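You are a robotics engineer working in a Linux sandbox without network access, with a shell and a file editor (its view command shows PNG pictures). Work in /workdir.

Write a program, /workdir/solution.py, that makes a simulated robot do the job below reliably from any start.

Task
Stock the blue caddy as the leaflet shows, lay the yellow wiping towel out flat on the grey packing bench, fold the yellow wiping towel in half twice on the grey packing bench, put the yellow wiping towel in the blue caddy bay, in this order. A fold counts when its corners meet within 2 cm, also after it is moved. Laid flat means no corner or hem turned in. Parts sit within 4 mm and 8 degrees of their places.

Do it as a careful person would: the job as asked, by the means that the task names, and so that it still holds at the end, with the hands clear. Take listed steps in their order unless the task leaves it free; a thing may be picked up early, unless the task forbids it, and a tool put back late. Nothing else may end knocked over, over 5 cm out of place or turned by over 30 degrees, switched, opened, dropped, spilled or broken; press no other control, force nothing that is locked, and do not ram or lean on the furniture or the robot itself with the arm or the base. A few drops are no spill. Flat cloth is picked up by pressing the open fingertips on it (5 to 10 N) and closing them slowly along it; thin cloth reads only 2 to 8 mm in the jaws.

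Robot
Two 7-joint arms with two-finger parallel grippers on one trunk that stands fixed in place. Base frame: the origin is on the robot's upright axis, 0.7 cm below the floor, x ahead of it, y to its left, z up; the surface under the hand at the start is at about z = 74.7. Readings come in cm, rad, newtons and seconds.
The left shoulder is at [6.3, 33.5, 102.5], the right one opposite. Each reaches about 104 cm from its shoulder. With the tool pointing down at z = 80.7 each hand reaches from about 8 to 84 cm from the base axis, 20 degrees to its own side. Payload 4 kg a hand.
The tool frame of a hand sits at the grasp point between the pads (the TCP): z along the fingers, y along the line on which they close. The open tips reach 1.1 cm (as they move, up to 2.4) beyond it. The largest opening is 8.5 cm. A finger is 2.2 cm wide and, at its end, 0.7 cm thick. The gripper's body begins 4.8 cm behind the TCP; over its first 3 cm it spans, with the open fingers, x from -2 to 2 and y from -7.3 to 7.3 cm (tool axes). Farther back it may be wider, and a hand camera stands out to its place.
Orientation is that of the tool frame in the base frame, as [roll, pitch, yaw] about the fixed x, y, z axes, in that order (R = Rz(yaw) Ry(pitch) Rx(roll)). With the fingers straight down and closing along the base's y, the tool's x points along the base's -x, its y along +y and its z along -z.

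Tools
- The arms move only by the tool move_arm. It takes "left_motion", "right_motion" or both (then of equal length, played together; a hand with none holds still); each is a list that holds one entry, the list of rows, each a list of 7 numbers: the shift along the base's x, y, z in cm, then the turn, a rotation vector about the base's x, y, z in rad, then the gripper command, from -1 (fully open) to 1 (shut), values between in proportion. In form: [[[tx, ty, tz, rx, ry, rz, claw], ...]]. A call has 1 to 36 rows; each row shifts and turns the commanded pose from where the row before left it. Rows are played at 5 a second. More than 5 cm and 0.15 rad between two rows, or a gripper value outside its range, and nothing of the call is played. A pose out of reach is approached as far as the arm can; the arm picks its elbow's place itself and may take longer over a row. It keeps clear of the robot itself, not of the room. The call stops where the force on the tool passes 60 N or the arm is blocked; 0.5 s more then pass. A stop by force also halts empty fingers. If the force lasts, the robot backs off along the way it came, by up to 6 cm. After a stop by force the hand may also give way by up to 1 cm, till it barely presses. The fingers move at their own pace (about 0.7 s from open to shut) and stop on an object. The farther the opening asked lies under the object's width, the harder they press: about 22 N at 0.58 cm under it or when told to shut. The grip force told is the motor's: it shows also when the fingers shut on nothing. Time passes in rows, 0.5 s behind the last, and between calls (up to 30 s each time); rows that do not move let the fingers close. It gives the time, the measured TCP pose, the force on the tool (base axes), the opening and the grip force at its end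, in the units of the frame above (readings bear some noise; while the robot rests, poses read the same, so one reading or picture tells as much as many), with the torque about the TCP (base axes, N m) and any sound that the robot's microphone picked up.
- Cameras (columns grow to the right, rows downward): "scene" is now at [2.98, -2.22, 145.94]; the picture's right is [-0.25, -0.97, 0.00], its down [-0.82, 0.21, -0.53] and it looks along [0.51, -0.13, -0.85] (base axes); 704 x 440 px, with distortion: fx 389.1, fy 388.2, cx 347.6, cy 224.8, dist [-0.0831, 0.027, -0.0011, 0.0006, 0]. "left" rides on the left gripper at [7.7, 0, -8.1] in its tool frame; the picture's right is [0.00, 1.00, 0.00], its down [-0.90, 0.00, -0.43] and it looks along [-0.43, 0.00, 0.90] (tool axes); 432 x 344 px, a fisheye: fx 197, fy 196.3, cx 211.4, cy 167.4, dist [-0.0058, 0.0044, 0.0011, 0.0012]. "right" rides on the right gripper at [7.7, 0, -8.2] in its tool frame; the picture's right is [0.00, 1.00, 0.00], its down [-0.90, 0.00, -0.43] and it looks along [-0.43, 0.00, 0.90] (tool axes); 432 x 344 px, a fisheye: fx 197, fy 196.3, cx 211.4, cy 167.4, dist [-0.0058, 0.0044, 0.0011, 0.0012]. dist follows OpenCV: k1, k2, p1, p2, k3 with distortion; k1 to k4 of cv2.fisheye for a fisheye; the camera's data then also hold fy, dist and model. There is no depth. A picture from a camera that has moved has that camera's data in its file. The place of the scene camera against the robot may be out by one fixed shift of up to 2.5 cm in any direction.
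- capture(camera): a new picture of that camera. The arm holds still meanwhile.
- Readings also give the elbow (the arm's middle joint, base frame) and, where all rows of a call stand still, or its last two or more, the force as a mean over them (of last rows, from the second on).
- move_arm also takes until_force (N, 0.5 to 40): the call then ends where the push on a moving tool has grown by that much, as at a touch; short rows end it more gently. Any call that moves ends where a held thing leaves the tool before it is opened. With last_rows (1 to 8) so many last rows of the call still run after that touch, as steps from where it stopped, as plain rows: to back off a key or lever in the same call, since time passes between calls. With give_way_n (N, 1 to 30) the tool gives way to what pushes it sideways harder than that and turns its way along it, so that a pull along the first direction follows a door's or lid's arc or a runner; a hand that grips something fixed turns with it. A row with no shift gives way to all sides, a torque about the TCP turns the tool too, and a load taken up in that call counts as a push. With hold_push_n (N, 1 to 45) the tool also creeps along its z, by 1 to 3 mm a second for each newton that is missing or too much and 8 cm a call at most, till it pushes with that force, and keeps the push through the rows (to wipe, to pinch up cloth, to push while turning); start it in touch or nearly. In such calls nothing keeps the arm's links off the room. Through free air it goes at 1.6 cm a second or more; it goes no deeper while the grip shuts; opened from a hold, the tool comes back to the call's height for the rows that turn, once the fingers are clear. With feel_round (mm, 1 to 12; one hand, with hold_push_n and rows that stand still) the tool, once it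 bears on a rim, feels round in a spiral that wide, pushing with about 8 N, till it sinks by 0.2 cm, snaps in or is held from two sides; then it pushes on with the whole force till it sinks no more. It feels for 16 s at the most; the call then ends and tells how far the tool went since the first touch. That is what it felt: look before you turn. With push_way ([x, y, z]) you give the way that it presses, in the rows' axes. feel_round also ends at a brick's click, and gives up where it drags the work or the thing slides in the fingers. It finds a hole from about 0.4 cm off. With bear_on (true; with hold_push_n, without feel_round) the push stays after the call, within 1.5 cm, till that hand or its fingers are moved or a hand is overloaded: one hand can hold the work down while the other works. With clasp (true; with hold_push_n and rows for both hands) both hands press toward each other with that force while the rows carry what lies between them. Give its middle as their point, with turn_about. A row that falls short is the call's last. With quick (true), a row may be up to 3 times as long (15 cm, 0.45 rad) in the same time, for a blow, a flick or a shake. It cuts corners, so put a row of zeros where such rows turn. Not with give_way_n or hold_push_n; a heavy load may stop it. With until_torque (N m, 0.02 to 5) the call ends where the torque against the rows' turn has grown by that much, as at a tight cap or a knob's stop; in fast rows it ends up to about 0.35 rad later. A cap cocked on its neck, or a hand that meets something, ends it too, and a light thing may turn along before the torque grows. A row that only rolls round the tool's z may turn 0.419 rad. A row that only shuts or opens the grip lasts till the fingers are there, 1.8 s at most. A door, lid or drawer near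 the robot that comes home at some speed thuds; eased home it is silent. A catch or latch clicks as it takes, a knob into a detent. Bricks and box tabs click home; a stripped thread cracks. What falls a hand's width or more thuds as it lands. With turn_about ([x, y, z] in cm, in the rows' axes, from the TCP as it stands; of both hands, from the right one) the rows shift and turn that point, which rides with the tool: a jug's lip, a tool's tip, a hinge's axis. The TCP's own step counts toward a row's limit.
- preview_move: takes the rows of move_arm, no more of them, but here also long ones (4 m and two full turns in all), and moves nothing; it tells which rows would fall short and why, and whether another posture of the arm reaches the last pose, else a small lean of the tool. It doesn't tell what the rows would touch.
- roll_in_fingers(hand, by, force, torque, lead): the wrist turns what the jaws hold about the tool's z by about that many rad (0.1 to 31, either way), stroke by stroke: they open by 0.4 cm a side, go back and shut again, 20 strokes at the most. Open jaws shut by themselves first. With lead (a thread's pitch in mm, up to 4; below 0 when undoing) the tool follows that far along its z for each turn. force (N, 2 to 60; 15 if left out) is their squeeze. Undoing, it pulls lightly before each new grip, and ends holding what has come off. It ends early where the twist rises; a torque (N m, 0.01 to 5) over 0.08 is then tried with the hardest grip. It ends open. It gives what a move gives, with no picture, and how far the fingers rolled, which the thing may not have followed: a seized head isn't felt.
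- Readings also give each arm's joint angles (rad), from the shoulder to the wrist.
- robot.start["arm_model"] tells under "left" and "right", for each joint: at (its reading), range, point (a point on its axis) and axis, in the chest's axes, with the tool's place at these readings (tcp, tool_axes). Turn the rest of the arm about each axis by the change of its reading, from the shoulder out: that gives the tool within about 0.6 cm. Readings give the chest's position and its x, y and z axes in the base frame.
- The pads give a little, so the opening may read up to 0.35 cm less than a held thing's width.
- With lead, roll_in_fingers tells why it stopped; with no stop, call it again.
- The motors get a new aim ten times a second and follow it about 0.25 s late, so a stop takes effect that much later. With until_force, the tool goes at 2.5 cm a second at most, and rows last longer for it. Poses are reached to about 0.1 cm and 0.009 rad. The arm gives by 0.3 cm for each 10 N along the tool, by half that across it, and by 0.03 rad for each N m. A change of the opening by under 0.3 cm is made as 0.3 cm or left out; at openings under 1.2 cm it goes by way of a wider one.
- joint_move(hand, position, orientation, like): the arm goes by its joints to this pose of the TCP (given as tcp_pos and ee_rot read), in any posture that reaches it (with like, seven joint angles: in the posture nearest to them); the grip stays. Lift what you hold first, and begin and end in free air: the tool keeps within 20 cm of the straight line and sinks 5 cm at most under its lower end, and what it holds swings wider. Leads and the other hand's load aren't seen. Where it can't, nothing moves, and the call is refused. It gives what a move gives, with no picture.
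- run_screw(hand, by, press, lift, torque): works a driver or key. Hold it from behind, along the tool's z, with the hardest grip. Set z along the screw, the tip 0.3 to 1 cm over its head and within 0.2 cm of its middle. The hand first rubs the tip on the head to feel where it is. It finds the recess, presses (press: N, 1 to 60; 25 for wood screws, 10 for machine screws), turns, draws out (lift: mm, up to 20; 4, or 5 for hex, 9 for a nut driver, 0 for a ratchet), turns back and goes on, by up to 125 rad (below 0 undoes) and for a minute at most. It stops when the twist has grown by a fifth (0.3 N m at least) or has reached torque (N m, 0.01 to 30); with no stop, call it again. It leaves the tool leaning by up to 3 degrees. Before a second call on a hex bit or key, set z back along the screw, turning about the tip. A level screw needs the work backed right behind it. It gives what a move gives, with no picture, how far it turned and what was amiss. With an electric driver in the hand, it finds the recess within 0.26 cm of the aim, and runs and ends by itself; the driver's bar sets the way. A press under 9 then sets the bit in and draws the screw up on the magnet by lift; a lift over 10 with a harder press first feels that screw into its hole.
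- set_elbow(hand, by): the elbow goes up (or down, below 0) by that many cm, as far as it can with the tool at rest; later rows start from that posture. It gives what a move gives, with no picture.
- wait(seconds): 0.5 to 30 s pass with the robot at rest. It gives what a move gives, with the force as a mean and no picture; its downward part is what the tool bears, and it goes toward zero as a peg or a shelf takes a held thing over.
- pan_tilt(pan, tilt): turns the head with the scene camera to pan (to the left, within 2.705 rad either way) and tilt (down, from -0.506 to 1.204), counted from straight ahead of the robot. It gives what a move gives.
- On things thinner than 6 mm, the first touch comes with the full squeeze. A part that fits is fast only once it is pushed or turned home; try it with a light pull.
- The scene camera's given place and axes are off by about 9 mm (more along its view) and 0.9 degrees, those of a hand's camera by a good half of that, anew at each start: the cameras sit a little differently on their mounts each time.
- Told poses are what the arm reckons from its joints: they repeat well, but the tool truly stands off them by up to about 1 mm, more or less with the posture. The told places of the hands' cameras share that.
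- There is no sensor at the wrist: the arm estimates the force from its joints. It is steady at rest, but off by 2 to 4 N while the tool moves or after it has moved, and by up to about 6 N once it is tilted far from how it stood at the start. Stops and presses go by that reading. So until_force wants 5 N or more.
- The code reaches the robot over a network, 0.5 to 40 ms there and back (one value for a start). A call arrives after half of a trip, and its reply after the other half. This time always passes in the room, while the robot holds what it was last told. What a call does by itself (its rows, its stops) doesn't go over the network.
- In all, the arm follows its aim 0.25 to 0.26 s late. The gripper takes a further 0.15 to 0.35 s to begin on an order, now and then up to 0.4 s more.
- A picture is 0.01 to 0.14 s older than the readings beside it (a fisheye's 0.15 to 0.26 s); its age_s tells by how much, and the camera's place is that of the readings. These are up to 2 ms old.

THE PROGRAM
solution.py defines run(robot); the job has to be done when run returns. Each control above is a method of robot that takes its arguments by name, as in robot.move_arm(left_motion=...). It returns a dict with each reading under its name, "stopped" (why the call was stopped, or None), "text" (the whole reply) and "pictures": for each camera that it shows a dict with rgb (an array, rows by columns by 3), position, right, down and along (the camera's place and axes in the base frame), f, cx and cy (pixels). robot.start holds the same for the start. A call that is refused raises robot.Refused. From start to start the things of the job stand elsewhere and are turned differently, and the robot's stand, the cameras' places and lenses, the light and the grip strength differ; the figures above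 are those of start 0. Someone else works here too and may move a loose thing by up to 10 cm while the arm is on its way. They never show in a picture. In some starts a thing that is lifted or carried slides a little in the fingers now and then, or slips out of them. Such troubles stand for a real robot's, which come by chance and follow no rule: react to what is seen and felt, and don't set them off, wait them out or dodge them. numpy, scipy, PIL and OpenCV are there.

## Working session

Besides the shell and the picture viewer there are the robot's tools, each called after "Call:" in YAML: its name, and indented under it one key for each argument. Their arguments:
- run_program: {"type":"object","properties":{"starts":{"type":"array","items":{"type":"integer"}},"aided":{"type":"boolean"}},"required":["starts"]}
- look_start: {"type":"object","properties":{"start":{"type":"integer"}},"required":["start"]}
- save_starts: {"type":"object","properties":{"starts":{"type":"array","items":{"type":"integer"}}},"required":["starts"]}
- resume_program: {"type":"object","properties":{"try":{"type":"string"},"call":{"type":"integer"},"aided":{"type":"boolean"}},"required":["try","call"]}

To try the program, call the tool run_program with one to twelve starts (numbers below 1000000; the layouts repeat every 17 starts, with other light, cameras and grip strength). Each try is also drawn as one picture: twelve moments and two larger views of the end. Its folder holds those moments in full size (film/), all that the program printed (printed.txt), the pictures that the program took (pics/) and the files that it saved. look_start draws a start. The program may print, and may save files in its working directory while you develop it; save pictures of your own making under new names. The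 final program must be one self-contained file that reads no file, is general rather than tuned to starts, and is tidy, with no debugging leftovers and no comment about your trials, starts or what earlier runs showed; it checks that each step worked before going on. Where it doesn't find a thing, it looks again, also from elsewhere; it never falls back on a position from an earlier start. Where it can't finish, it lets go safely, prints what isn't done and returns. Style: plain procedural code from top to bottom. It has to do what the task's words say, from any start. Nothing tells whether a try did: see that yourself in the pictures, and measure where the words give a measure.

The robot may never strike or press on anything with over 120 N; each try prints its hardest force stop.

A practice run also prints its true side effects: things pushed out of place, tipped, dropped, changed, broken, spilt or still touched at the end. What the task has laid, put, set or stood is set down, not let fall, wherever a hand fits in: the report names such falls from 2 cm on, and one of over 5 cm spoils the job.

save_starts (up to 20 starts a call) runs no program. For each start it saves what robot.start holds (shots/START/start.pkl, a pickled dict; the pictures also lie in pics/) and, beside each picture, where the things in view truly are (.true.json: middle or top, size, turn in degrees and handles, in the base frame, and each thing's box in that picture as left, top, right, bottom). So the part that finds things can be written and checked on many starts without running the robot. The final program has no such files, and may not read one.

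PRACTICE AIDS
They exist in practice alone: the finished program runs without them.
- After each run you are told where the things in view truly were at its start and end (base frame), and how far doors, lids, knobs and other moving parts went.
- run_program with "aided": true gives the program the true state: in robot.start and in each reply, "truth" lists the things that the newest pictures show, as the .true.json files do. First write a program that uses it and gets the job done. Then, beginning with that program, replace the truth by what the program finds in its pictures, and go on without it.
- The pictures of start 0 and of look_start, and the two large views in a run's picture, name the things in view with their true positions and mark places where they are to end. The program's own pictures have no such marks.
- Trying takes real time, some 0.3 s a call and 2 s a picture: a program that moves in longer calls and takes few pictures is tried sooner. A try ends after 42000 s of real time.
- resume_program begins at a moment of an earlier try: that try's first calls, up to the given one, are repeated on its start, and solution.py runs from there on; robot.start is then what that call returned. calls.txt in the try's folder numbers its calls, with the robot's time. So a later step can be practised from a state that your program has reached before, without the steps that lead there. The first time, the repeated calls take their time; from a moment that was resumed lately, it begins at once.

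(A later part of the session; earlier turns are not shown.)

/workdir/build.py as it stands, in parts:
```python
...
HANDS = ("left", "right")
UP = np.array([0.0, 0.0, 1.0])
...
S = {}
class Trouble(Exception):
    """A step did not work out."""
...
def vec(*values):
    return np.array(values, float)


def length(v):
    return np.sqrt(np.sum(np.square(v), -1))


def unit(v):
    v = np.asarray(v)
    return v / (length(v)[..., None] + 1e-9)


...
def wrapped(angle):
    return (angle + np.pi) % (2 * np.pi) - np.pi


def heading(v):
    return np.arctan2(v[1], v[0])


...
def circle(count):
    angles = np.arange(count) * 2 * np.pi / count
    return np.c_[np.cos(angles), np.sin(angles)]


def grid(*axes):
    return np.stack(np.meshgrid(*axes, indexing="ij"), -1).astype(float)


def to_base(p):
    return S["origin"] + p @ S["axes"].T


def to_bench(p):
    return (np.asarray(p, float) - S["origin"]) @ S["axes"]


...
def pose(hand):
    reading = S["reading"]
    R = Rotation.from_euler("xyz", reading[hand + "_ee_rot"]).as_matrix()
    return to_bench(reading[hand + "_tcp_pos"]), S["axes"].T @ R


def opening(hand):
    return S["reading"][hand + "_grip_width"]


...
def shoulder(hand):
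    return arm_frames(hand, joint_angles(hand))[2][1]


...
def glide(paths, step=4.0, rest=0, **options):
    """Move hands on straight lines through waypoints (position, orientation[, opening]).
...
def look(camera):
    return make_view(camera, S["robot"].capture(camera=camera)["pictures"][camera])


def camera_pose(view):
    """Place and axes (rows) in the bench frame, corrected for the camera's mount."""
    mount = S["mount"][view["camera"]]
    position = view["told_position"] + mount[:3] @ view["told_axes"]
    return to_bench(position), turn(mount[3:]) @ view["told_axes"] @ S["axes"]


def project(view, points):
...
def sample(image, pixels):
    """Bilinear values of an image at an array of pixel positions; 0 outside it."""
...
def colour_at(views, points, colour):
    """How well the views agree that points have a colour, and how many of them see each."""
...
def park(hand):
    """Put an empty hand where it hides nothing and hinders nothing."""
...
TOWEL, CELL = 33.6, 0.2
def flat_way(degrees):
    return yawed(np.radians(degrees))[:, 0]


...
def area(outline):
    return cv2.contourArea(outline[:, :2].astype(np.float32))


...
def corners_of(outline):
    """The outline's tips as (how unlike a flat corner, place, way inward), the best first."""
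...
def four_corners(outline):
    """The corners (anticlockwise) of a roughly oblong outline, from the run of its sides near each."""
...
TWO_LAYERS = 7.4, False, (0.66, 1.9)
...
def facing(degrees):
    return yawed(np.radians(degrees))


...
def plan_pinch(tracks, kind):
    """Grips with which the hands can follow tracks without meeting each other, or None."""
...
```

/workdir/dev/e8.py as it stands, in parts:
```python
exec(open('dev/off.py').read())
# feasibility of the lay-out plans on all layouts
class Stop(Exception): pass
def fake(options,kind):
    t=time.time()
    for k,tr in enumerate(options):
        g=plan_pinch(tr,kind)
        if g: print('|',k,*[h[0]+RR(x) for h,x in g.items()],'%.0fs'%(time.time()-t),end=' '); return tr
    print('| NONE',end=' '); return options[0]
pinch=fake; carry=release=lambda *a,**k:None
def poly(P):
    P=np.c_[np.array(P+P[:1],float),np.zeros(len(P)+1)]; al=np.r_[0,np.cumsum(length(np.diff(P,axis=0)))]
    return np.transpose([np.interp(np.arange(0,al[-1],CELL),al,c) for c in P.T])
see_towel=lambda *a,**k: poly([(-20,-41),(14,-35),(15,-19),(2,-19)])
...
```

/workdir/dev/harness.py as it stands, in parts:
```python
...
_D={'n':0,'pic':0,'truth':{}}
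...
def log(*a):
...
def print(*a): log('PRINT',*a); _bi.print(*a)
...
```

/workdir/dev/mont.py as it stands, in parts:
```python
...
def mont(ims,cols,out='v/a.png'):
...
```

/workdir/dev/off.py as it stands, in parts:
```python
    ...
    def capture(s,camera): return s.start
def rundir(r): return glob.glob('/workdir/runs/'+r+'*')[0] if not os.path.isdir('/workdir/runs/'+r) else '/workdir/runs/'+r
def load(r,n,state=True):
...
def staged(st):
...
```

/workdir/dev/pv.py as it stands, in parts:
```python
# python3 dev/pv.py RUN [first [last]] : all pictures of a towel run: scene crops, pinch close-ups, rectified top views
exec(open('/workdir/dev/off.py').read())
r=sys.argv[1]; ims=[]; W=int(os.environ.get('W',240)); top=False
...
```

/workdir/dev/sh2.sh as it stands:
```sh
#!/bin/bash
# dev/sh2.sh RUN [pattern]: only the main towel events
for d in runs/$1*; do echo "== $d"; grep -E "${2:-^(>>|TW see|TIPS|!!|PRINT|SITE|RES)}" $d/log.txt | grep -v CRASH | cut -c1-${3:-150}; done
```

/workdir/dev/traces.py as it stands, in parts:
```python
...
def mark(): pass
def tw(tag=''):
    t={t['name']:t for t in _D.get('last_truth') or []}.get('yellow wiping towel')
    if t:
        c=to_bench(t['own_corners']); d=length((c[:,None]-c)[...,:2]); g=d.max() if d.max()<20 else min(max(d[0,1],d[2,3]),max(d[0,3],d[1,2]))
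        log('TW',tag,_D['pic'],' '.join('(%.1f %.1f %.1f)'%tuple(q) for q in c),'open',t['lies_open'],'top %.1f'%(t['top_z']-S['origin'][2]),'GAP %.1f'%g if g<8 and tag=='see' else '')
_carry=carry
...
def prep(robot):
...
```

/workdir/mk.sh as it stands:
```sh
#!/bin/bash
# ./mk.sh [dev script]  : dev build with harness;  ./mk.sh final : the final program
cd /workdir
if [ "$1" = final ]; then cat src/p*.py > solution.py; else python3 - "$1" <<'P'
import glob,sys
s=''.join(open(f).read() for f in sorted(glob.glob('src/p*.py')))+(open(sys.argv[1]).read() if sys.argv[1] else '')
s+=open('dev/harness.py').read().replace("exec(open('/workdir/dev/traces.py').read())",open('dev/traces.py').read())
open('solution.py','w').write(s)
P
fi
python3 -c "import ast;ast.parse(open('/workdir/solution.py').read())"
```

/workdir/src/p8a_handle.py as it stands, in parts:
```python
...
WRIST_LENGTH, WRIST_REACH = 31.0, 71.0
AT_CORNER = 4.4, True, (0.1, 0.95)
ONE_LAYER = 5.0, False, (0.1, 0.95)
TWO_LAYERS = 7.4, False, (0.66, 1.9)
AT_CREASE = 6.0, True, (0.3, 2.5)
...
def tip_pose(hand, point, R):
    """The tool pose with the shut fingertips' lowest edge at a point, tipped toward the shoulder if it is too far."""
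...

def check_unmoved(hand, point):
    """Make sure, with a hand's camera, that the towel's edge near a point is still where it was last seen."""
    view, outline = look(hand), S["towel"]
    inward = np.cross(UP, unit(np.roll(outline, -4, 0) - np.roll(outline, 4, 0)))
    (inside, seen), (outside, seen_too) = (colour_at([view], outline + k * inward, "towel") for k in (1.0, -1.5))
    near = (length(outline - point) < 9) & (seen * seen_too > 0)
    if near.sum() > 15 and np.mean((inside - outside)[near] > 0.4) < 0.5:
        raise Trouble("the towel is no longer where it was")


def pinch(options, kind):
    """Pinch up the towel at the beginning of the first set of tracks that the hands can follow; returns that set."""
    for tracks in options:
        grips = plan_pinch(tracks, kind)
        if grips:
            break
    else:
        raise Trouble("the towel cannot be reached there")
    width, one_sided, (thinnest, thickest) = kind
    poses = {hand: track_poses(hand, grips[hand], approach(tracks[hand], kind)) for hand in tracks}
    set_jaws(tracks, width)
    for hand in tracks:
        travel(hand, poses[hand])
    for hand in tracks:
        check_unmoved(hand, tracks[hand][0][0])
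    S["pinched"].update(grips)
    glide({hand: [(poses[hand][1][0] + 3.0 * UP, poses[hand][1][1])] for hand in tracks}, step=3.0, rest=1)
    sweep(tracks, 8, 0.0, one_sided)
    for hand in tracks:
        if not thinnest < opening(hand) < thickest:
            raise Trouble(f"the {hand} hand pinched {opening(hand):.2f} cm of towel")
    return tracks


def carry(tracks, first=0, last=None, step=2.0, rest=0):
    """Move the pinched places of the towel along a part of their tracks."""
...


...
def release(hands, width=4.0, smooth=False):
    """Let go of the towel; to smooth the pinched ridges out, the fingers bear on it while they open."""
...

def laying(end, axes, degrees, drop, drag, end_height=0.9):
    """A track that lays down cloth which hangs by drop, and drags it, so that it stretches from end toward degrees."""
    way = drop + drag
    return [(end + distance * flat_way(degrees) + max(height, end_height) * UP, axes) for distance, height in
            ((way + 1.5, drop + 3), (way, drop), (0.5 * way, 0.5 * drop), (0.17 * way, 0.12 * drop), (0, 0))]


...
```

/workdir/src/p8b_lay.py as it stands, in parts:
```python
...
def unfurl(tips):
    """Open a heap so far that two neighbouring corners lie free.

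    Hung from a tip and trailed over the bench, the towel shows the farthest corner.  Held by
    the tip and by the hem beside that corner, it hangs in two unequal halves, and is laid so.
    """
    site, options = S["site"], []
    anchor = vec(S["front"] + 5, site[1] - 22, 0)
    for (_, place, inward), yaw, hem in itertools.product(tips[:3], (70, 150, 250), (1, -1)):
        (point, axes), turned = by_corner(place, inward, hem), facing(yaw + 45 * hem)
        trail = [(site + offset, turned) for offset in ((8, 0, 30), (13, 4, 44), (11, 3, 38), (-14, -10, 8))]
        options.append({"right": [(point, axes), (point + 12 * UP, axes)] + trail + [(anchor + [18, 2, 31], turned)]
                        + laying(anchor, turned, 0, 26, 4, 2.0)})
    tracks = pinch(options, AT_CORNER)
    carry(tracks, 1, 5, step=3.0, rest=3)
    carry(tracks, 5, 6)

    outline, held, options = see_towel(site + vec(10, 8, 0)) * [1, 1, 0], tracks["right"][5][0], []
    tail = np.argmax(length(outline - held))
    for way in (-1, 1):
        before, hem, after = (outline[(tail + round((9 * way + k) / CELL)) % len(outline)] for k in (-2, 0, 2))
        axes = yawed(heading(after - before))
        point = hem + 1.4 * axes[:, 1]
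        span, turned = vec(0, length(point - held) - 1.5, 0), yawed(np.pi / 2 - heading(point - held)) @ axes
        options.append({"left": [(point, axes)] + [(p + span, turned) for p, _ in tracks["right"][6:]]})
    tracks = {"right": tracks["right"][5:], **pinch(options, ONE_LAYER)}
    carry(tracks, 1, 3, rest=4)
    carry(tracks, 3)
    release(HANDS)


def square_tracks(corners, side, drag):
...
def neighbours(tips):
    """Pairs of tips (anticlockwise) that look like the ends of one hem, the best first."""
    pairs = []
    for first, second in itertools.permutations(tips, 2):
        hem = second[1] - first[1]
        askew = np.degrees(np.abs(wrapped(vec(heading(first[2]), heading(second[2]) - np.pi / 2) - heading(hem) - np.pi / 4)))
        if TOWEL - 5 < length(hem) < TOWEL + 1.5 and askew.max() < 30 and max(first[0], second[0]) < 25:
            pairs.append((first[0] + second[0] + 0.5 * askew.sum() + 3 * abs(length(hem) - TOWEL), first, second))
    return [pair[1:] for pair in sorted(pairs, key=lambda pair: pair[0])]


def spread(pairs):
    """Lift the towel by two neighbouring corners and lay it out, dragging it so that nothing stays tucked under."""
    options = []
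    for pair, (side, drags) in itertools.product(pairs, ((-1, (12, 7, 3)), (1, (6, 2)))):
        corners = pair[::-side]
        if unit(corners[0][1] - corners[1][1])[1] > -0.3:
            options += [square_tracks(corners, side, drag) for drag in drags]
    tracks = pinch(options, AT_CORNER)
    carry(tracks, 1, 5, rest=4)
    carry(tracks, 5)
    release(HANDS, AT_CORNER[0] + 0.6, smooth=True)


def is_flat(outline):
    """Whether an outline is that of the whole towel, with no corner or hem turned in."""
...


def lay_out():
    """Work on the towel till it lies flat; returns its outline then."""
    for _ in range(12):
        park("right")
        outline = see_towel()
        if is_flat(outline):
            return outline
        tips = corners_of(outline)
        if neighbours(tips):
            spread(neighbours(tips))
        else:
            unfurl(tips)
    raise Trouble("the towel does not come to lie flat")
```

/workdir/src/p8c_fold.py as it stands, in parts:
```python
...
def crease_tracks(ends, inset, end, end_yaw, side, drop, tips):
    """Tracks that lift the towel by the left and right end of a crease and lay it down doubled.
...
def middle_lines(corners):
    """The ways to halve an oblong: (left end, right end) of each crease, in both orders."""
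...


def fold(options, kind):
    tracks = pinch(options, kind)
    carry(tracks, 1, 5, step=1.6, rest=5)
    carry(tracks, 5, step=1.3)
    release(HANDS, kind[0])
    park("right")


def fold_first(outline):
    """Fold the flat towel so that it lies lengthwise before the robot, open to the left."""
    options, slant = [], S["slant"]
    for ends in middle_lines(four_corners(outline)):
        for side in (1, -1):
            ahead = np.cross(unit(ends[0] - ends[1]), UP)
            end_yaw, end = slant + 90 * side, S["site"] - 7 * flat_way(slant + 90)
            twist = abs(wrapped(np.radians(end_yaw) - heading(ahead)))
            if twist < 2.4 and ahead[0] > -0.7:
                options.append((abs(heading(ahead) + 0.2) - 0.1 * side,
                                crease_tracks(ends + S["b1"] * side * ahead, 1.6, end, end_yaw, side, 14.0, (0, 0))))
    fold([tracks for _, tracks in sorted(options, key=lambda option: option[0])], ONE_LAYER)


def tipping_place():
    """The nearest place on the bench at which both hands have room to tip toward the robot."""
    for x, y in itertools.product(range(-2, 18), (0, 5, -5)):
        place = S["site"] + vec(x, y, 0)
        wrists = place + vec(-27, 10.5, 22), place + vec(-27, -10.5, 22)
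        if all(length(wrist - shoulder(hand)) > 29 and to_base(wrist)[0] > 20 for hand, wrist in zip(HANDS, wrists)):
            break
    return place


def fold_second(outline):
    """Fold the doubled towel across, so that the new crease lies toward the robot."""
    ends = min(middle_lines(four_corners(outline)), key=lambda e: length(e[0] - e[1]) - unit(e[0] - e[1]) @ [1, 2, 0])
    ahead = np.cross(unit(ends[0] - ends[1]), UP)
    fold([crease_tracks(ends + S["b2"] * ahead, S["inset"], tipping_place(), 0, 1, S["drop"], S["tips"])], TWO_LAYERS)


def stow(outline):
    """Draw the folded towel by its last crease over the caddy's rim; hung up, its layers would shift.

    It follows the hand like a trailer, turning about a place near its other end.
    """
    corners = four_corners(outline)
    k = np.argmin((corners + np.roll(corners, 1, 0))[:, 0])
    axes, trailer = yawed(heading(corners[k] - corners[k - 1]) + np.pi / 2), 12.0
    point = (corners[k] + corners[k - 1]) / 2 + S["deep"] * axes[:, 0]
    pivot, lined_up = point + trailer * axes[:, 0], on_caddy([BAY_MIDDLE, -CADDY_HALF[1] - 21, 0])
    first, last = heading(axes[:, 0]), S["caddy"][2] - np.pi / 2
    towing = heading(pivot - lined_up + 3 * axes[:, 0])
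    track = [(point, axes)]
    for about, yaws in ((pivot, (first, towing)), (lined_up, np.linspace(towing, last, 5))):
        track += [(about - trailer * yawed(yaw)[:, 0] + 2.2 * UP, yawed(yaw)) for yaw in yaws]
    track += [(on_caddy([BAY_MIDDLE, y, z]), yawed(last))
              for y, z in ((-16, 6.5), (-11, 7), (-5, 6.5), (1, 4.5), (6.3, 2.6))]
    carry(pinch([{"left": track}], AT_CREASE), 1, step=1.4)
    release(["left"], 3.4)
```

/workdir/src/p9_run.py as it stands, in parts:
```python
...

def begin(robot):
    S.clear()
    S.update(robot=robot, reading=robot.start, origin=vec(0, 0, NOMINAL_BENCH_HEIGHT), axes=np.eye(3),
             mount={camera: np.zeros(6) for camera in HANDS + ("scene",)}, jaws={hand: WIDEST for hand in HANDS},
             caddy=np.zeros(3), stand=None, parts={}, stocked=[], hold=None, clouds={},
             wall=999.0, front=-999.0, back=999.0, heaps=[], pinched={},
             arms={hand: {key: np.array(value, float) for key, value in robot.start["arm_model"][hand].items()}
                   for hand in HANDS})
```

```bash
cd /workdir && python3 - <<'P'
f='src/p8a_handle.py'; s=open(f).read()
s=s.replace('''AT_CORNER = 4.4, True, (0.1, 0.95)
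ONE_LAYER = 5.0, False, (0.1, 0.95)
''','''AT_TIP = 4.4, True, (0.1, 2.5)
AT_CORNER = 4.4, True, (0.1, 0.59)
AT_HEM = 5.0, False, (0.1, 1.2)
''')
a=s.index('def check_unmoved('); b=s.index('def pinch(')
s=s[:a]+'''def check_unmoved(hand):
    """Make sure, with a hand's camera, that the towel still lies where it was last seen."""
    view, outline = look(hand), S["towel"][::5]
    inward = np.cross(UP, unit(np.roll(outline, -1, 0) - np.roll(outline, 1, 0)))
    in_front = np.sum(inward * (outline - camera_pose(view)[0]), 1) > 0
    shifts = grid(np.arange(-10, 11), np.arange(-10, 11), [0]).reshape(-1, 1, 3)
    inside, seen = colour_at([view], outline + 1.2 * inward + shifts, "towel")
    outside, _ = colour_at([view], (outline - 1.5 * inward)[in_front] + shifts, "towel")
    misses = (np.sum((seen > 0) & (inside < 0.3), 1) + np.sum(outside > 0.7, 1)) / (seen.sum(1) + 20)
    if misses[len(shifts) // 2] > misses.min() + 0.2:
        raise Trouble("the towel is no longer where it was")


'''+s[b:]
s=s.replace("check_unmoved(hand, tracks[hand][0][0])","check_unmoved(hand)")
s=s.replace('''    for hand in tracks:
        if not thinnest < opening(hand) < thickest:
            raise Trouble(f"the {hand} hand pinched {opening(hand):.2f} cm of towel")
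    return tracks
''','''    wrong = [hand for hand in tracks if not thinnest < opening(hand) < thickest]
    if wrong:
        S["false corners"] += [tracks[hand][0][0] for hand in wrong if opening(hand) > thickest]
        raise Trouble(f"the {wrong[0]} hand pinched {opening(wrong[0]):.2f} cm of towel")
    return tracks
''')
s=s.replace('''def laying(''','''def put_down_towel():
    """After trouble: lay what the hands hold of the towel on the bench, and take them up."""
    empty = [hand for hand in S["pinched"] if opening(hand) < 0.08 or pose(hand)[0][2] < 7]
    if empty:
        release(empty, 5.0)
    hands = list(S["pinched"])
    for hand in set(HANDS) - set(hands):
        park(hand)
    if hands:
        shift = (S["site"] - np.mean([pose(hand)[0] for hand in hands], 0)) * [1, 1, 0]
        glide({hand: [tip_pose(hand, pose(hand)[0] * [1, 1, share] + shift + offset, pose(hand)[1])
                      for share, offset in ((1, (8, 0, 0)), (0, (-10, 0, 4)))] for hand in hands}, step=2.0)
        release(hands)


def laying(''')
open(f,'w').write(s)
f='src/p8b_lay.py'; s=open(f).read()
s=s.replace('''        trail = [(site + offset, turned) for offset in ((8, 0, 30), (13, 4, 44), (11, 3, 38), (-14, -10, 8))]
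        options.append({"right": [(point, axes), (point + 12 * UP, axes)] + trail + [(anchor + [18, 2, 31], turned)]
                        + laying(anchor, turned, 0, 26, 4, 2.0)})
    tracks = pinch(options, AT_CORNER)
    carry(tracks, 1, 5, step=3.0, rest=3)
    carry(tracks, 5, 6)

    outline, held, options = see_towel(site + vec(10, 8, 0)) * [1, 1, 0], tracks["right"][5][0], []
''','''        options.append({"right": [(point, axes), (point + 12 * UP, axes), (site + [10, 3, 36], turned)]
                        + laying(anchor, turned, 43, 40, 4, 8.0)
                        + [(anchor + [18, 2, 31], turned)] + laying(anchor, turned, 0, 26, 4, 2.0)})
    tracks = pinch(options, AT_TIP)
    carry(tracks, 1, 4, step=3.0, rest=4)
    carry(tracks, 4, 8)

    outline, held, options = see_towel(site + vec(8, 3, 0)) * [1, 1, 0], tracks["right"][7][0], []
''')
s=s.replace('tracks["right"][6:]]','tracks["right"][8:]]').replace('tracks["right"][5:], **pinch(options, ONE_LAYER)','tracks["right"][7:], **pinch(options, AT_HEM)').replace('9 * way','8 * way')
s=s.replace('''    carry(tracks, 3)
    release(HANDS)
''','''    carry(tracks, 3)
    release(HANDS)
    S["false corners"] = [tracks[hand][-1][0] for hand in HANDS]
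''').replace('''smooth=True)
''','''smooth=True)
    S["false corners"] = [tracks[hand][-1][0] for hand in HANDS]
''')
s=s.replace("TOWEL - 5 < length(hem)","TOWEL - 11 < length(hem)").replace("askew.max() < 30","askew.max() < 35").replace("3 * abs(length(hem) - TOWEL)","2 * abs(length(hem) - TOWEL)")
a=s.index('def lay_out(')
s=s[:a]+'''def lay_out():
    """Work on the towel till it lies flat; returns its outline then."""
    for _ in range(12):
        park("right")
        outline = see_towel()
        if is_flat(outline):
            return outline
        tips = corners_of(outline)
        if area(outline) < 0.75 * TOWEL ** 2:
            tips = [tip for tip in tips if all(length(tip[1] - place) > 6.5 for place in S["false corners"])] or tips
        try:
            if neighbours(tips):
                spread(neighbours(tips))
            else:
                unfurl(tips)
        except Trouble as trouble:
            print(f"towel: {trouble}; looking again")
            put_down_towel()
    raise Trouble("the towel does not come to lie flat")


'''
open(f,'w').write(s)
f='src/p8c_fold.py'; s=open(f).read()
s=s.replace("ONE_LAYER","AT_HEM").replace("release(HANDS, kind[0])",'release(HANDS, S["open"])')
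open(f,'w').write(s)
f='src/p9_run.py'; s=open(f).read()
s=s.replace('''                   for hand in HANDS})
''','''                   for hand in HANDS})
    S["false corners"] = []
''')
open(f,'w').write(s)
P
sed -i 's/^    spread(.*//' dev/e8.py; python3 dev/e8.py | tr '\n' ';'
cat > dev/d3.py <<'P'
def dev_run(robot):
    _D['limit']=260; _D['film']=False
    prep(robot); lay_out(); mark()
P
./mk.sh dev/d3.py
```

```text
0 | 0 r(90,-0) 0s | 0 l(90,-0) 0s ;1 | 0 r(90,8) 1s | 0 l(90,-0) 0s ;2 | 0 r(90,-0) 0s | 0 l(90,-0) 0s ;3 | 1 r(270,-16) 11s | 0 l(90,-8) 0s ;4 | 0 r(90,-0) 0s | 0 l(90,-0) 0s ;5 | 0 r(90,-8) 0s | 0 l(90,-8) 0s ;6 | 0 r(90,-0) 0s | 0 l(90,-0) 0s ;7 | 0 r(90,8) 1s | 0 l(90,-0) 0s ;8 | 0 r(90,-0) 0s | 0 l(90,-8) 0s ;9 | 0 r(90,-0) 0s | 0 l(90,-0) 0s ;10 | 0 r(65,-40) 6s | 0 l(90,-0) 0s ;11 | 0 r(90,-0) 0s | 0 l(90,-0) 0s ;12 | 0 r(90,-0) 0s | 0 l(90,-0) 0s ;13 | 0 r(90,-0) 0s | 0 l(90,-0) 0s ;14 | 0 r(90,-0) 0s | 0 l(90,-0) 0s ;15 | 0 r(90,-0) 0s | 0 l(90,-24) 0s ;16 | 0 r(90,-0) 0s | 0 l(90,-0) 0s ;
```

```bash
cd /workdir && python3 - <<'P'
f='src/p8c_fold.py'; s=open(f).read()
a=s.index('def fold_first('); b=s.index('def stow(')
s=s[:a]+'''def tipping_place():
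    """The nearest place on the bench at which both hands have room to tip toward the robot."""
    for x, y in itertools.product(range(-2, 18), (0, 5, -5)):
        place = S["site"] + vec(x, y, 0)
        wrists = place + vec(-29, 10.5, 24), place + vec(-29, -10.5, 24)
        if all(length(wrist - shoulder(hand)) > 29 and to_base(wrist)[0] > 20 for hand, wrist in zip(HANDS, wrists)):
            break
    return place


def second_tracks(ends):
    ahead = np.cross(unit(ends[0] - ends[1]), UP)
    return crease_tracks(ends + S["b2"] * ahead, S["inset"], tipping_place(), 0, 1, S["drop"], S["tips"])


def strip_place():
    """A middle and a slant for the doubled towel at which both hands can fold it again."""
    for nearer, slant in ((0, 0), (0, -10), (1, -20), (2, -30), (0, 15)):
        middle = S["site"] + vec(-nearer, 0, 0)
        ends = middle + vec(1.5, 0, 0) + np.outer((1, -1), TOWEL / 4 * flat_way(90 + 0.8 * slant))
        if plan_pinch(second_tracks(ends), TWO_LAYERS):
            return middle, slant
    return S["site"], 0


def fold_first(outline):
    """Fold the flat towel so that it lies lengthwise before the robot, open to the left."""
    options, (middle, slant) = [], strip_place()
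    for ends in middle_lines(four_corners(outline)):
        for side in (1, -1):
            ahead = np.cross(unit(ends[0] - ends[1]), UP)
            end_yaw, end = slant + 90 * side, middle - 7 * flat_way(slant + 90)
            twist = abs(wrapped(np.radians(end_yaw) - heading(ahead)))
            if twist < 2.4 and ahead[0] > -0.7:
                options.append((abs(heading(ahead) + 0.2) - 0.1 * side,
                                crease_tracks(ends + S["b1"] * side * ahead, 1.6, end, end_yaw, side, 14.0, (0, 0))))
    fold([tracks for _, tracks in sorted(options, key=lambda option: option[0])], AT_HEM)


def fold_second(outline):
    """Fold the doubled towel across, so that the new crease lies toward the robot."""
    ends = min(middle_lines(four_corners(outline)), key=lambda e: length(e[0] - e[1]) - unit(e[0] - e[1]) @ [1, 2, 0])
    fold([second_tracks(ends)], TWO_LAYERS)


'''+s[b:]
open(f,'w').write(s)
P
cat > dev/e9.py <<'P'
exec(open('dev/e8.py').read().split('for st in')[0])
park=lambda h:None
for st in range(17):
    staged(st); print(st,end=' '); S.update(b1=.35,b2=.5,inset=2.6,drop=13,tips=(.5,.8),deep=3.2,open=4)
    m,sl=strip_place(); tp=tipping_place(); print(sl,tp[:2],end=' ')
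    fold_first(poly([(-18,-46),(15.6,-46),(15.6,-12.4),(-18,-12.4)]))
    fold_second(poly([tuple((m+facing(sl)@vec(a*16.8,b*8.2,0))[:2]) for a,b in ((-1,-1),(1,-1),(1,1),(-1,1))]))
    stow(poly([tuple((tp+vec(a,b*8.2,0))[:2]) for a,b in ((-3,-1),(13,-1),(13,1),(-3,1))]))
    print()
P
python3 dev/e9.py
```

```text
0 0 [  8.4 -24.3] | 0 l(90,-8) r(270,-0) 0s | 0 r(90,24) l(270,-0) 3s | 0 l(90,-0) 0s 
1 0 [ 15.4 -34.3] | 0 r(270,-0) l(90,-0) 0s | 0 l(270,24) r(270,-16) 3s | 0 l(90,-8) 0s 
2 0 [  0.4 -24.3] | 0 l(90,-16) r(270,-0) 1s | 0 r(90,24) l(90,-16) 3s | 0 l(90,-0) 0s 
3 0 [ 15.4 -34.3] | 0 r(270,-0) l(90,-0) 0s | 0 l(270,16) r(90,-0) 2s | 0 l(90,-32) 0s 
4 0 [  1.4 -24.3] | 0 l(90,-16) r(270,-0) 1s | 0 r(90,16) l(270,-0) 2s | 0 l(90,-0) 0s 
5 0 [ -3.6 -29.3] | 0 r(282,-0) l(90,-16) 3s | 0 l(270,16) r(90,16) 2s | 0 l(90,-0) 0s 
6 0 [  3.4 -29.3] | 0 l(90,-16) r(270,-0) 1s | 0 r(90,24) l(90,-16) 3s | 0 l(90,-0) 0s 
7 0 [ 15.4 -24.3] | 0 r(270,-0) l(90,-0) 0s | 0 r(90,16) l(270,8) 2s | 0 l(90,-0) 0s 
8 0 [ -0.6 -24.3] | 0 l(90,-16) r(270,-0) 1s | 0 r(90,16) l(270,-0) 2s | 0 l(90,-0) 0s 
9 0 [ -0.6 -24.3] | 0 l(90,-16) r(270,-0) 1s | 0 r(90,24) l(90,-16) 3s | 0 l(90,-0) 0s 
10 -10 [ -3.6 -34.3] | 2 r(90,-0) l(90,-0) 19s | 0 r(270,-40) l(270,-8) 3s | 0 l(90,-0) 0s 
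11 0 [ -0.6 -24.3] | 0 l(90,-24) r(270,-0) 1s | 0 l(270,16) r(90,16) 2s | 0 l(90,-0) 0s 
12 0 [ -3.6 -29.3] | 0 l(90,-24) r(270,-0) 1s | 0 l(90,-24) r(90,16) 2s | 0 l(90,-0) 0s 
13 0 [  8.4 -34.3] | 0 l(90,-16) r(270,-8) 1s | 0 l(270,32) r(90,-0) 4s | 0 l(90,-0) 0s 
14 0 [  6.4 -24.3] | 0 r(90,-8) l(90,-0) 0s | 0 r(90,24) l(270,-0) 2s | 0 l(90,-0) 0s 
15 0 [  7.4 -24.3] | 0 l(90,-8) r(270,-0) 0s | 0 r(90,16) l(270,-0) 2s | 0 l(90,-8) 0s 
16 0 [  4.4 -24.3] | 0 r(270,-8) l(90,-8) 1s | 0 r(90,24) l(270,-0) 3s | 0 l(90,-0) 0s 
```

```bash
cd /workdir && cat >> dev/traces.py <<'P'
def res(tag,yaw=0):
    c=to_bench(_D['truth']['yellow wiping towel']['own_corners'])@facing(yaw); d=length((c[:,None]-c)[...,:2])
    if d.max()>20:
        c=c[np.argsort(c[:,0])]; ps=[p[np.argsort(p[:,2])] for p in (c[:2],c[2:])]
        log('RES',tag,'top-bottom near',np.round((ps[0][1]-ps[0][0])[:2],1),'far',np.round((ps[1][1]-ps[1][0])[:2],1))
    else:
        c=c[np.argsort(c[:,2])]; log('RES',tag,'x',np.round(c[1:,0]-c[0,0],1),'y',np.round(c[1:,1]-c[0,1],1),'z',np.round(c[:,2],1),'GAP %.1f'%d.max())
def f1(o): fold_first(o); o=see_towel(height=.6); res('f1'); return o
def f2(o): fold_second(o); o=see_towel(tipping_place()+vec(5,0,0),height=1.4); res('f2'); return o
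def f3(o): stow(o); o=see_towel(vec(-5,0,0),1.9); res('st',-90); return o
P
cat > dev/d3.py <<'P'
def dev_run(robot):
    _D['limit']=360; _D['film']=False
    prep(robot); S.update(b1=.35,b2=.5,inset=2.6,drop=13,tips=(.5,.8),deep=3.2,open=4)
    f3(f2(f1(lay_out())))
P
./mk.sh dev/d3.py
```

```text
(no output)
```

Call:
run_program:
  starts: [5,3,10,15]
  aided: true

```text
start 5: the program ran to its end; ended at 606 s after 242 calls; force stops 0; side effects: none; picture: runs/041_start5/film.png
truly, at the start (base frame, cm): soda wash bottle middle [75.1, 48.1, 80.1], turned -31.0 degrees; top-up water bottle middle [63.2, 50.7, 81.6], turned -77.0 degrees; terminal grease tub middle [53.7, 56.3, 77.5], turned -77.0 degrees; bulb hydrometer middle [70.4, 63.5, 81.5], turned 100.0 degrees; spare fuse tube middle [34.7, 43.6, 77.7], turned -173.0 degrees; plus post adapter middle [47.6, 47.1, 77.2], turned -77.0 degrees; minus post adapter middle [38.1, 52.7, 77.2], turned -77.0 degrees; terminal brush middle [32.7, 51.7, 78.6], turned -46.0 degrees; yellow wiping towel middle [62.3, 5.6, 76.3], its own corners [[61.5, 1.5, 74.6], [52.2, 4.5, 74.6], [57.0, 13.2, 76.6], [73.8, -3.9, 74.6]], 30% lying open; grey packing bench top [83.3, -1.0, 74.3], turned -77.0 degrees; blue caddy bay top [50.6, 29.6, 74.8], turned -77.0 degrees; supplies stand middle [50.6, 51.7, 75.3], turned -77.0 degrees; blue call-out caddy middle [56.0, 30.8, 76.1], turned -77.0 degrees
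truly, at the end (base frame, cm): soda wash bottle middle [75.1, 48.1, 80.1], turned -31.0 degrees; top-up water bottle middle [63.2, 50.7, 81.6], turned -77.0 degrees; terminal grease tub middle [53.7, 56.3, 77.5], turned -77.0 degrees; bulb hydrometer middle [70.4, 63.5, 81.5], turned 100.0 degrees; spare fuse tube middle [34.7, 43.6, 77.7], turned -173.0 degrees; plus post adapter middle [47.6, 47.1, 77.2], turned -77.0 degrees; minus post adapter middle [38.1, 52.7, 77.2], turned -77.0 degrees; terminal brush middle [32.7, 51.7, 78.6], turned -46.0 degrees; yellow wiping towel middle [51.8, 29.0, 76.1], its own corners [[61.6, 24.8, 77.1], [61.4, 22.8, 76.4], [61.6, 23.2, 75.6], [61.1, 23.8, 75.1]], 26% lying open; grey packing bench top [83.3, -1.0, 74.3], turned -77.0 degrees; blue caddy bay top [50.6, 29.6, 74.8], turned -77.0 degrees; supplies stand middle [50.6, 51.7, 75.3], turned -77.0 degrees; blue call-out caddy middle [56.0, 30.8, 76.1], turned -77.0 degrees; blue work t-shirt middle [70.2, -25.9, 78.4], its own corners (two of the hem, then the upper outer ends) [[69.7, -11.8, 74.5], [72.0, -25.5, 74.5], [60.7, -19.3, 74.5], [76.3, -17.4, 74.4]], the middle of its top edge [72.5, -39.7, 75.2], 13% lying open
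towel: the left hand pinched 1.12 cm of towel; looking again
towel: the left hand pinched 0.59 cm of towel; looking again

start 3: the program ran to its end; ended at 724 s after 247 calls; force stops 0; side effects: wiping towel is still touched; picture: runs/041_start3/film.png
truly, at the start (base frame, cm): soda wash bottle middle [68.1, 30.7, 80.9], turned -103.0 degrees; top-up water bottle middle [66.4, 23.3, 81.9], turned -103.0 degrees; terminal grease tub middle [60.3, 32.5, 77.9], turned -103.0 degrees; bulb hydrometer middle [84.1, 19.1, 81.9], turned -19.0 degrees; spare fuse tube middle [52.4, 34.2, 78.5], turned -103.0 degrees; plus post adapter middle [38.4, 35.1, 77.1], turned 122.0 degrees; minus post adapter middle [66.2, 36.5, 77.1], turned -153.0 degrees; terminal brush middle [43.0, 28.6, 79.5], turned -103.0 degrees; yellow wiping towel middle [46.0, -16.9, 76.6], its own corners [[43.5, -20.2, 75.0], [36.4, -13.5, 75.0], [44.5, -7.8, 76.9], [52.2, -30.5, 75.0]], 30% lying open; grey packing bench top [62.1, -32.0, 74.7], turned -103.0 degrees; blue caddy bay top [45.9, 9.8, 75.2], turned -103.0 degrees; blue call-out caddy middle [51.3, 8.6, 76.5], turned -103.0 degrees; supplies stand middle [55.5, 29.6, 75.6], turned -103.0 degrees
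truly, at the end (base frame, cm): soda wash bottle middle [68.1, 30.7, 80.9], turned -103.0 degrees; top-up water bottle middle [66.4, 23.3, 81.9], turned -103.0 degrees; terminal grease tub middle [60.3, 32.5, 77.9], turned -103.0 degrees; bulb hydrometer middle [84.1, 19.1, 81.9], turned -19.0 degrees; spare fuse tube middle [52.4, 34.2, 78.5], turned -103.0 degrees; plus post adapter middle [38.4, 35.1, 77.1], turned 122.0 degrees; minus post adapter middle [66.2, 36.5, 77.1], turned -153.0 degrees; terminal brush middle [43.0, 28.6, 79.5], turned -103.0 degrees; yellow wiping towel middle [41.0, -27.6, 76.6], its own corners [[24.5, -39.8, 81.4], [40.8, -30.2, 74.9], [54.8, -7.3, 75.1], [38.3, -27.5, 75.0]], 42% lying open; grey packing bench top [62.1, -32.0, 74.7], turned -103.0 degrees; blue caddy bay top [45.9, 9.8, 75.2], turned -103.0 degrees; blue work t-shirt middle [39.3, -48.6, 78.7], its own corners (two of the hem, then the upper outer ends) [[42.2, -37.0, 75.2], [41.2, -49.1, 74.8], [34.1, -38.5, 75.4], [48.7, -43.7, 74.8]], the middle of its top edge [35.6, -62.1, 75.6], 13% lying open; supplies stand middle [55.5, 29.6, 75.6], turned -103.0 degrees; blue call-out caddy middle [51.3, 8.6, 76.5], turned -103.0 degrees
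towel: the left hand pinched 0.82 cm of towel; looking again
CRASH RuntimeError('dev limit')

start 10: the program ran to its end; ended at 643 s after 212 calls; force stops 0; side effects: wiping towel is still touched; picture: runs/041_start10/film.png
truly, at the start (base frame, cm): soda wash bottle middle [44.5, 72.1, 80.5], turned 62.0 degrees; top-up water bottle middle [55.6, 86.9, 81.0], turned 60.0 degrees; terminal grease tub middle [33.6, 74.6, 77.5], turned -59.0 degrees; bulb hydrometer middle [37.5, 68.1, 82.0], turned -59.0 degrees; spare fuse tube middle [26.7, 70.4, 78.1], turned -59.0 degrees; plus post adapter middle [58.2, 72.2, 76.7], turned 17.0 degrees; minus post adapter middle [18.0, 70.3, 76.7], turned 21.0 degrees; terminal brush middle [18.3, 56.6, 78.6], turned -132.0 degrees; yellow wiping towel middle [57.7, 29.2, 76.2], its own corners [[58.3, 25.1, 74.6], [48.5, 25.0, 74.6], [50.3, 34.7, 76.5], [71.6, 23.8, 74.6]], 30% lying open; grey packing bench top [79.8, 29.6, 74.3], turned -59.0 degrees; blue caddy bay top [39.1, 48.3, 74.8], turned -59.0 degrees; blue call-out caddy middle [43.8, 51.1, 76.1], turned -59.0 degrees; supplies stand middle [32.1, 69.2, 75.2], turned -59.0 degrees
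truly, at the end (base frame, cm): soda wash bottle middle [44.5, 72.1, 80.5], turned 62.0 degrees; bulb hydrometer middle [37.5, 68.1, 82.0], turned -59.0 degrees; plus post adapter middle [58.2, 72.2, 76.7], turned 17.0 degrees; minus post adapter middle [18.0, 70.3, 76.7], turned 21.0 degrees; terminal brush middle [18.3, 56.6, 78.6], turned -132.0 degrees; yellow wiping towel middle [53.7, 9.9, 75.2], its own corners [[67.1, 11.4, 74.6], [42.0, 24.8, 75.1], [65.9, 13.9, 74.9], [64.4, 3.9, 78.1]], 38% lying open; grey packing bench top [79.8, 29.6, 74.3], turned -59.0 degrees; blue caddy bay top [39.1, 48.3, 74.8], turned -59.0 degrees; blue work t-shirt middle [74.6, 1.7, 78.1], its own corners (two of the hem, then the upper outer ends) [[70.1, 16.2, 74.5], [76.7, 2.7, 74.5], [63.9, 4.9, 74.5], [78.3, 11.8, 74.4]], the middle of its top edge [81.7, -10.5, 75.2], 13% lying open; blue call-out caddy middle [43.8, 51.1, 76.1], turned -59.0 degrees
towel: the towel cannot be reached there; looking again
towel: the towel cannot be reached there; looking again
towel: the towel cannot be reached there; looking again
towel: the towel cannot be reached there; looking again
towel: the towel cannot be reached there; looking again
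towel: the towel is no longer where it was; looking again
CRASH RuntimeError('dev limit')

start 15: the program ran to its end; ended at 494 s after 198 calls; force stops 0; side effects: none; picture: runs/041_start15/film.png
truly, at the start (base frame, cm): soda wash bottle middle [89.5, 31.2, 80.1], turned -5.0 degrees; top-up water bottle middle [71.9, 26.2, 81.6], turned -98.0 degrees; terminal grease tub middle [65.0, 34.8, 77.5], turned -98.0 degrees; bulb hydrometer middle [64.0, 27.2, 82.0], turned -98.0 degrees; spare fuse tube middle [46.5, 42.1, 77.7], turned 99.0 degrees; plus post adapter middle [84.5, 33.8, 76.7], turned 145.0 degrees; minus post adapter middle [42.5, 34.7, 76.7], turned 12.0 degrees; terminal brush middle [42.0, 27.8, 78.6], turned -98.0 degrees; yellow wiping towel middle [55.2, -15.7, 76.2], its own corners [[53.0, -19.2, 74.6], [45.3, -13.1, 74.6], [52.9, -6.7, 76.6], [62.5, -28.6, 74.6]], 30% lying open; grey packing bench top [72.5, -29.3, 74.3], turned -98.0 degrees; blue caddy bay top [52.7, 10.9, 74.8], turned -98.0 degrees; supplies stand middle [60.5, 31.5, 75.3], turned -98.0 degrees; blue call-out caddy middle [58.2, 10.2, 76.1], turned -98.0 degrees; blue work t-shirt middle [51.5, -47.9, 78.4], its own corners (two of the hem, then the upper outer ends) [[57.6, -35.1, 74.5], [53.2, -48.2, 74.4], [45.0, -38.4, 74.6], [60.2, -42.1, 74.4]], the middle of its top edge [48.8, -61.6, 75.2], 13% lying open
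truly, at the end (base frame, cm): soda wash bottle middle [89.5, 31.2, 80.1], turned -5.0 degrees; top-up water bottle middle [71.9, 26.2, 81.6], turned -98.0 degrees; terminal grease tub middle [65.0, 34.8, 77.5], turned -98.0 degrees; bulb hydrometer middle [64.0, 27.2, 82.0], turned -98.0 degrees; spare fuse tube middle [46.5, 42.1, 77.7], turned 99.0 degrees; plus post adapter middle [84.5, 33.8, 76.7], turned 145.0 degrees; minus post adapter middle [42.5, 34.7, 76.7], turned 12.0 degrees; terminal brush middle [42.0, 27.8, 78.6], turned -98.0 degrees; yellow wiping towel middle [51.8, 9.4, 76.2], its own corners [[59.1, 0.8, 75.1], [58.1, -0.2, 76.5], [56.9, -0.2, 77.9], [59.6, 3.6, 77.0]], 26% lying open; grey packing bench top [72.5, -29.3, 74.3], turned -98.0 degrees; blue caddy bay top [52.7, 10.9, 74.8], turned -98.0 degrees; blue work t-shirt middle [51.4, -47.8, 78.4], its own corners (two of the hem, then the upper outer ends) [[56.8, -33.7, 74.5], [53.2, -48.2, 74.5], [45.0, -38.3, 74.6], [60.2, -42.1, 74.4]], the middle of its top edge [48.8, -61.6, 75.2], 13% lying open; supplies stand middle [60.5, 31.5, 75.3], turned -98.0 degrees; blue call-out caddy middle [58.1, 10.2, 76.1], turned -98.0 degrees
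```

```bash
cd /workdir; dev/sh2.sh 041 '^(>>|TW see.*open 0.[5-9]|!!|PRINT|RES)' | sed -E 's/^TW see ([0-9]+).*open/see \1 open/' | tr '\n' ';' | sed 's/==/\n/g'
```

```text
 runs/041_start10;>> unfurl at call 32;RES pinch r 0.53;RES pinch l 0.92;>> unfurl at call 67;RES pinch r 0.76;RES pinch l 0.68;>> spread at call 103;!! TROUBLE in spread the towel cannot be reached there;PRINT towel: the towel cannot be reached there; looking again;>> spread at call 110;!! TROUBLE in spread the towel cannot be reached there;PRINT towel: the towel cannot be reached there; looking again;>> spread at call 117;!! TROUBLE in spread the towel cannot be reached there;PRINT towel: the towel cannot be reached there; looking again;>> spread at call 124;!! TROUBLE in spread the towel cannot be reached there;PRINT towel: the towel cannot be reached there; looking again;>> spread at call 131;!! TROUBLE in spread the towel cannot be reached there;PRINT towel: the towel cannot be reached there; looking again;>> unfurl at call 138;RES pinch r 0.76;!! TROUBLE in unfurl the towel is no longer where it was;PRINT towel: the towel is no longer where it was; looking again;>> unfurl at call 168;RES pinch r 0.76;RES pinch l 0.48;>> spread at call 203;
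 runs/041_start15;>> unfurl at call 32;RES pinch r 0.48;RES pinch l 0.78;>> unfurl at call 67;RES pinch r 0.63;RES pinch l 0.78;see 26 open 0.66 top 3.2 ;>> spread at call 103;!! NOTE 113 stopped in row 5 (right hand): the held thing left the tool; the commanded pose is now the measured one;RES pinch l 0.44 r 0.44;see 30 open 0.99 top 1.2 ;>> fold_first at call 132;RES pinch l 0.44 r 0.41;see 34 open 0.51 top 3.5 GAP 1.4;RES f1 top-bottom near [-0.5 1.1] far [-0.3 1.4];>> fold_second at call 155;RES pinch l 0.96 r 1.04;RES f2 x [1.5 2.5 0.7] y [-1. -1.6 0.2] z [0.4 0.9 1. 2.2] GAP 3.0;>> stow at call 179;RES pinch l 0.63;RES st x [ 1.1 -2.8 1.3] y [-0.9 0.2 -2.1] z [0.9 2.3 2.8 3.7] GAP 4.7;
 runs/041_start3;>> unfurl at call 32;RES pinch r 0.37;see 17 open 0.54 top 9.7 ;RES pinch l 0.41;see 20 open 0.51 top 4.1 ;>> unfurl at call 67;RES pinch r 0.44;RES pinch l 0.41;see 26 open 0.58 top 3.4 ;>> unfurl at call 102;RES pinch r 0.54;see 29 open 0.51 top 9.6 ;RES pinch l 0.41;see 32 open 0.54 top 5.7 ;>> spread at call 137;RES pinch l 0.82 r 0.41;!! TROUBLE in spread the left hand pinched 0.82 cm of towel;PRINT towel: the left hand pinched 0.82 cm of towel; looking again;see 36 open 0.53 top 5.7 ;>> unfurl at call 160;RES pinch r 0.44;RES pinch l 0.41;see 42 open 0.53 top 4.8 ;>> unfurl at call 195;RES pinch r 0.41;see 45 open 0.52 top 9.6 ;RES pinch l 0.51;see 48 open 0.50 top 4.1 ;>> unfurl at call 230;RES pinch r 0.44;
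 runs/041_start5;>> unfurl at call 32;RES pinch r 0.49;RES pinch l 0.79;>> spread at call 67;RES pinch l 1.12 r 0.68;!! TROUBLE in spread the left hand pinched 1.12 cm of towel;PRINT towel: the left hand pinched 1.12 cm of towel; looking again;>> unfurl at call 90;RES pinch r 0.92;RES pinch l 0.43;see 30 open 0.56 top 3.3 ;>> spread at call 125;RES pinch l 0.59 r 0.49;!! TROUBLE in spread the left hand pinched 0.59 cm of towel;PRINT towel: the left hand pinched 0.59 cm of towel; looking again;see 34 open 0.53 top 3.4 ;>> spread at call 148;RES pinch l 0.52 r 0.49;see 38 open 0.98 top 1.4 ;>> fold_first at call 177;RES pinch l 0.76 r 0.49;see 42 open 0.50 top 1.7 GAP 0.5;RES f1 top-bottom near [0. 0.2] far [0. 0.5];>> fold_second at call 200;!! NOTE 210 stopped in row 6 (left hand): the held thing left the tool; the commanded pose is now the measured one;RES pinch l 1.12 r 1.15;RES f2 x [1.7 2. 0.5] y [-0.2 -0.2 0.6] z [0.4 0.4 1.3 2.3] GAP 2.0;>> stow at call 223;!! NOTE 231 stopped in row 2 (left hand): the held thing left the tool; the commanded pose is now the measured one;RES pinch l 0.76;RES st x [ 0.7 1. -0.9] y [0.4 0.1 0.7] z [0.9 1.4 2.2 2.9] GAP 2.0;
```

```bash
cd /workdir; cat > dev/tops.py <<'P'
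# python3 dev/tops.py RUN... : all top views of the towel, one row per run
exec(open('/workdir/dev/off.py').read())
W=int(os.environ.get('W',190)); C=int(os.environ.get('C',9)); F=int(os.environ.get('F',0)); ims=[]
for r in [os.path.basename(d) for a in sys.argv[1:] for d in sorted(glob.glob('/workdir/runs/'+a+'*'))]:
    ns=[int(l.split()[2])-1 for l in open(rundir(r)+'/log.txt') if l.startswith('TW see')][F:][:C*int(os.environ.get('R',1))]
    for n in ns:
        v=load(r,n); raw=np.clip(v['rgb'][:,:,::-1]*160,0,255).astype('u1'); t=v['truth'].get('yellow wiping towel')
        c=to_bench(t['centre']) if t else vec(0,-29,0); h=25 if not t or t['lies_open']>.29 else 14; k=W/2/h
        g=grid(c[0]+h-np.arange(W)/k,c[1]+h-np.arange(W)/k,[.6])[:,:,0]; im=np.ascontiguousarray(sample(raw,project(v,g)))
        for q in t['own_corners'] if t else []:
            q=to_bench(q); cv2.circle(im,(int((c[1]+h-q[1])*k),int((c[0]+h-q[0])*k)),2,(255,0,255),-1)
        cv2.putText(im,r.split('start')[1]+':%d'%n,(3,14),0,.45,(0,0,255),1); ims.append(im)
    ims+=[np.zeros((W,W,3),'u1')]*(-len(ims)%C)
mont(ims,C)
P
rm -f v/a.png; F=1 C=9 W=200 python3 dev/tops.py 041
```

```text
(no output)
```

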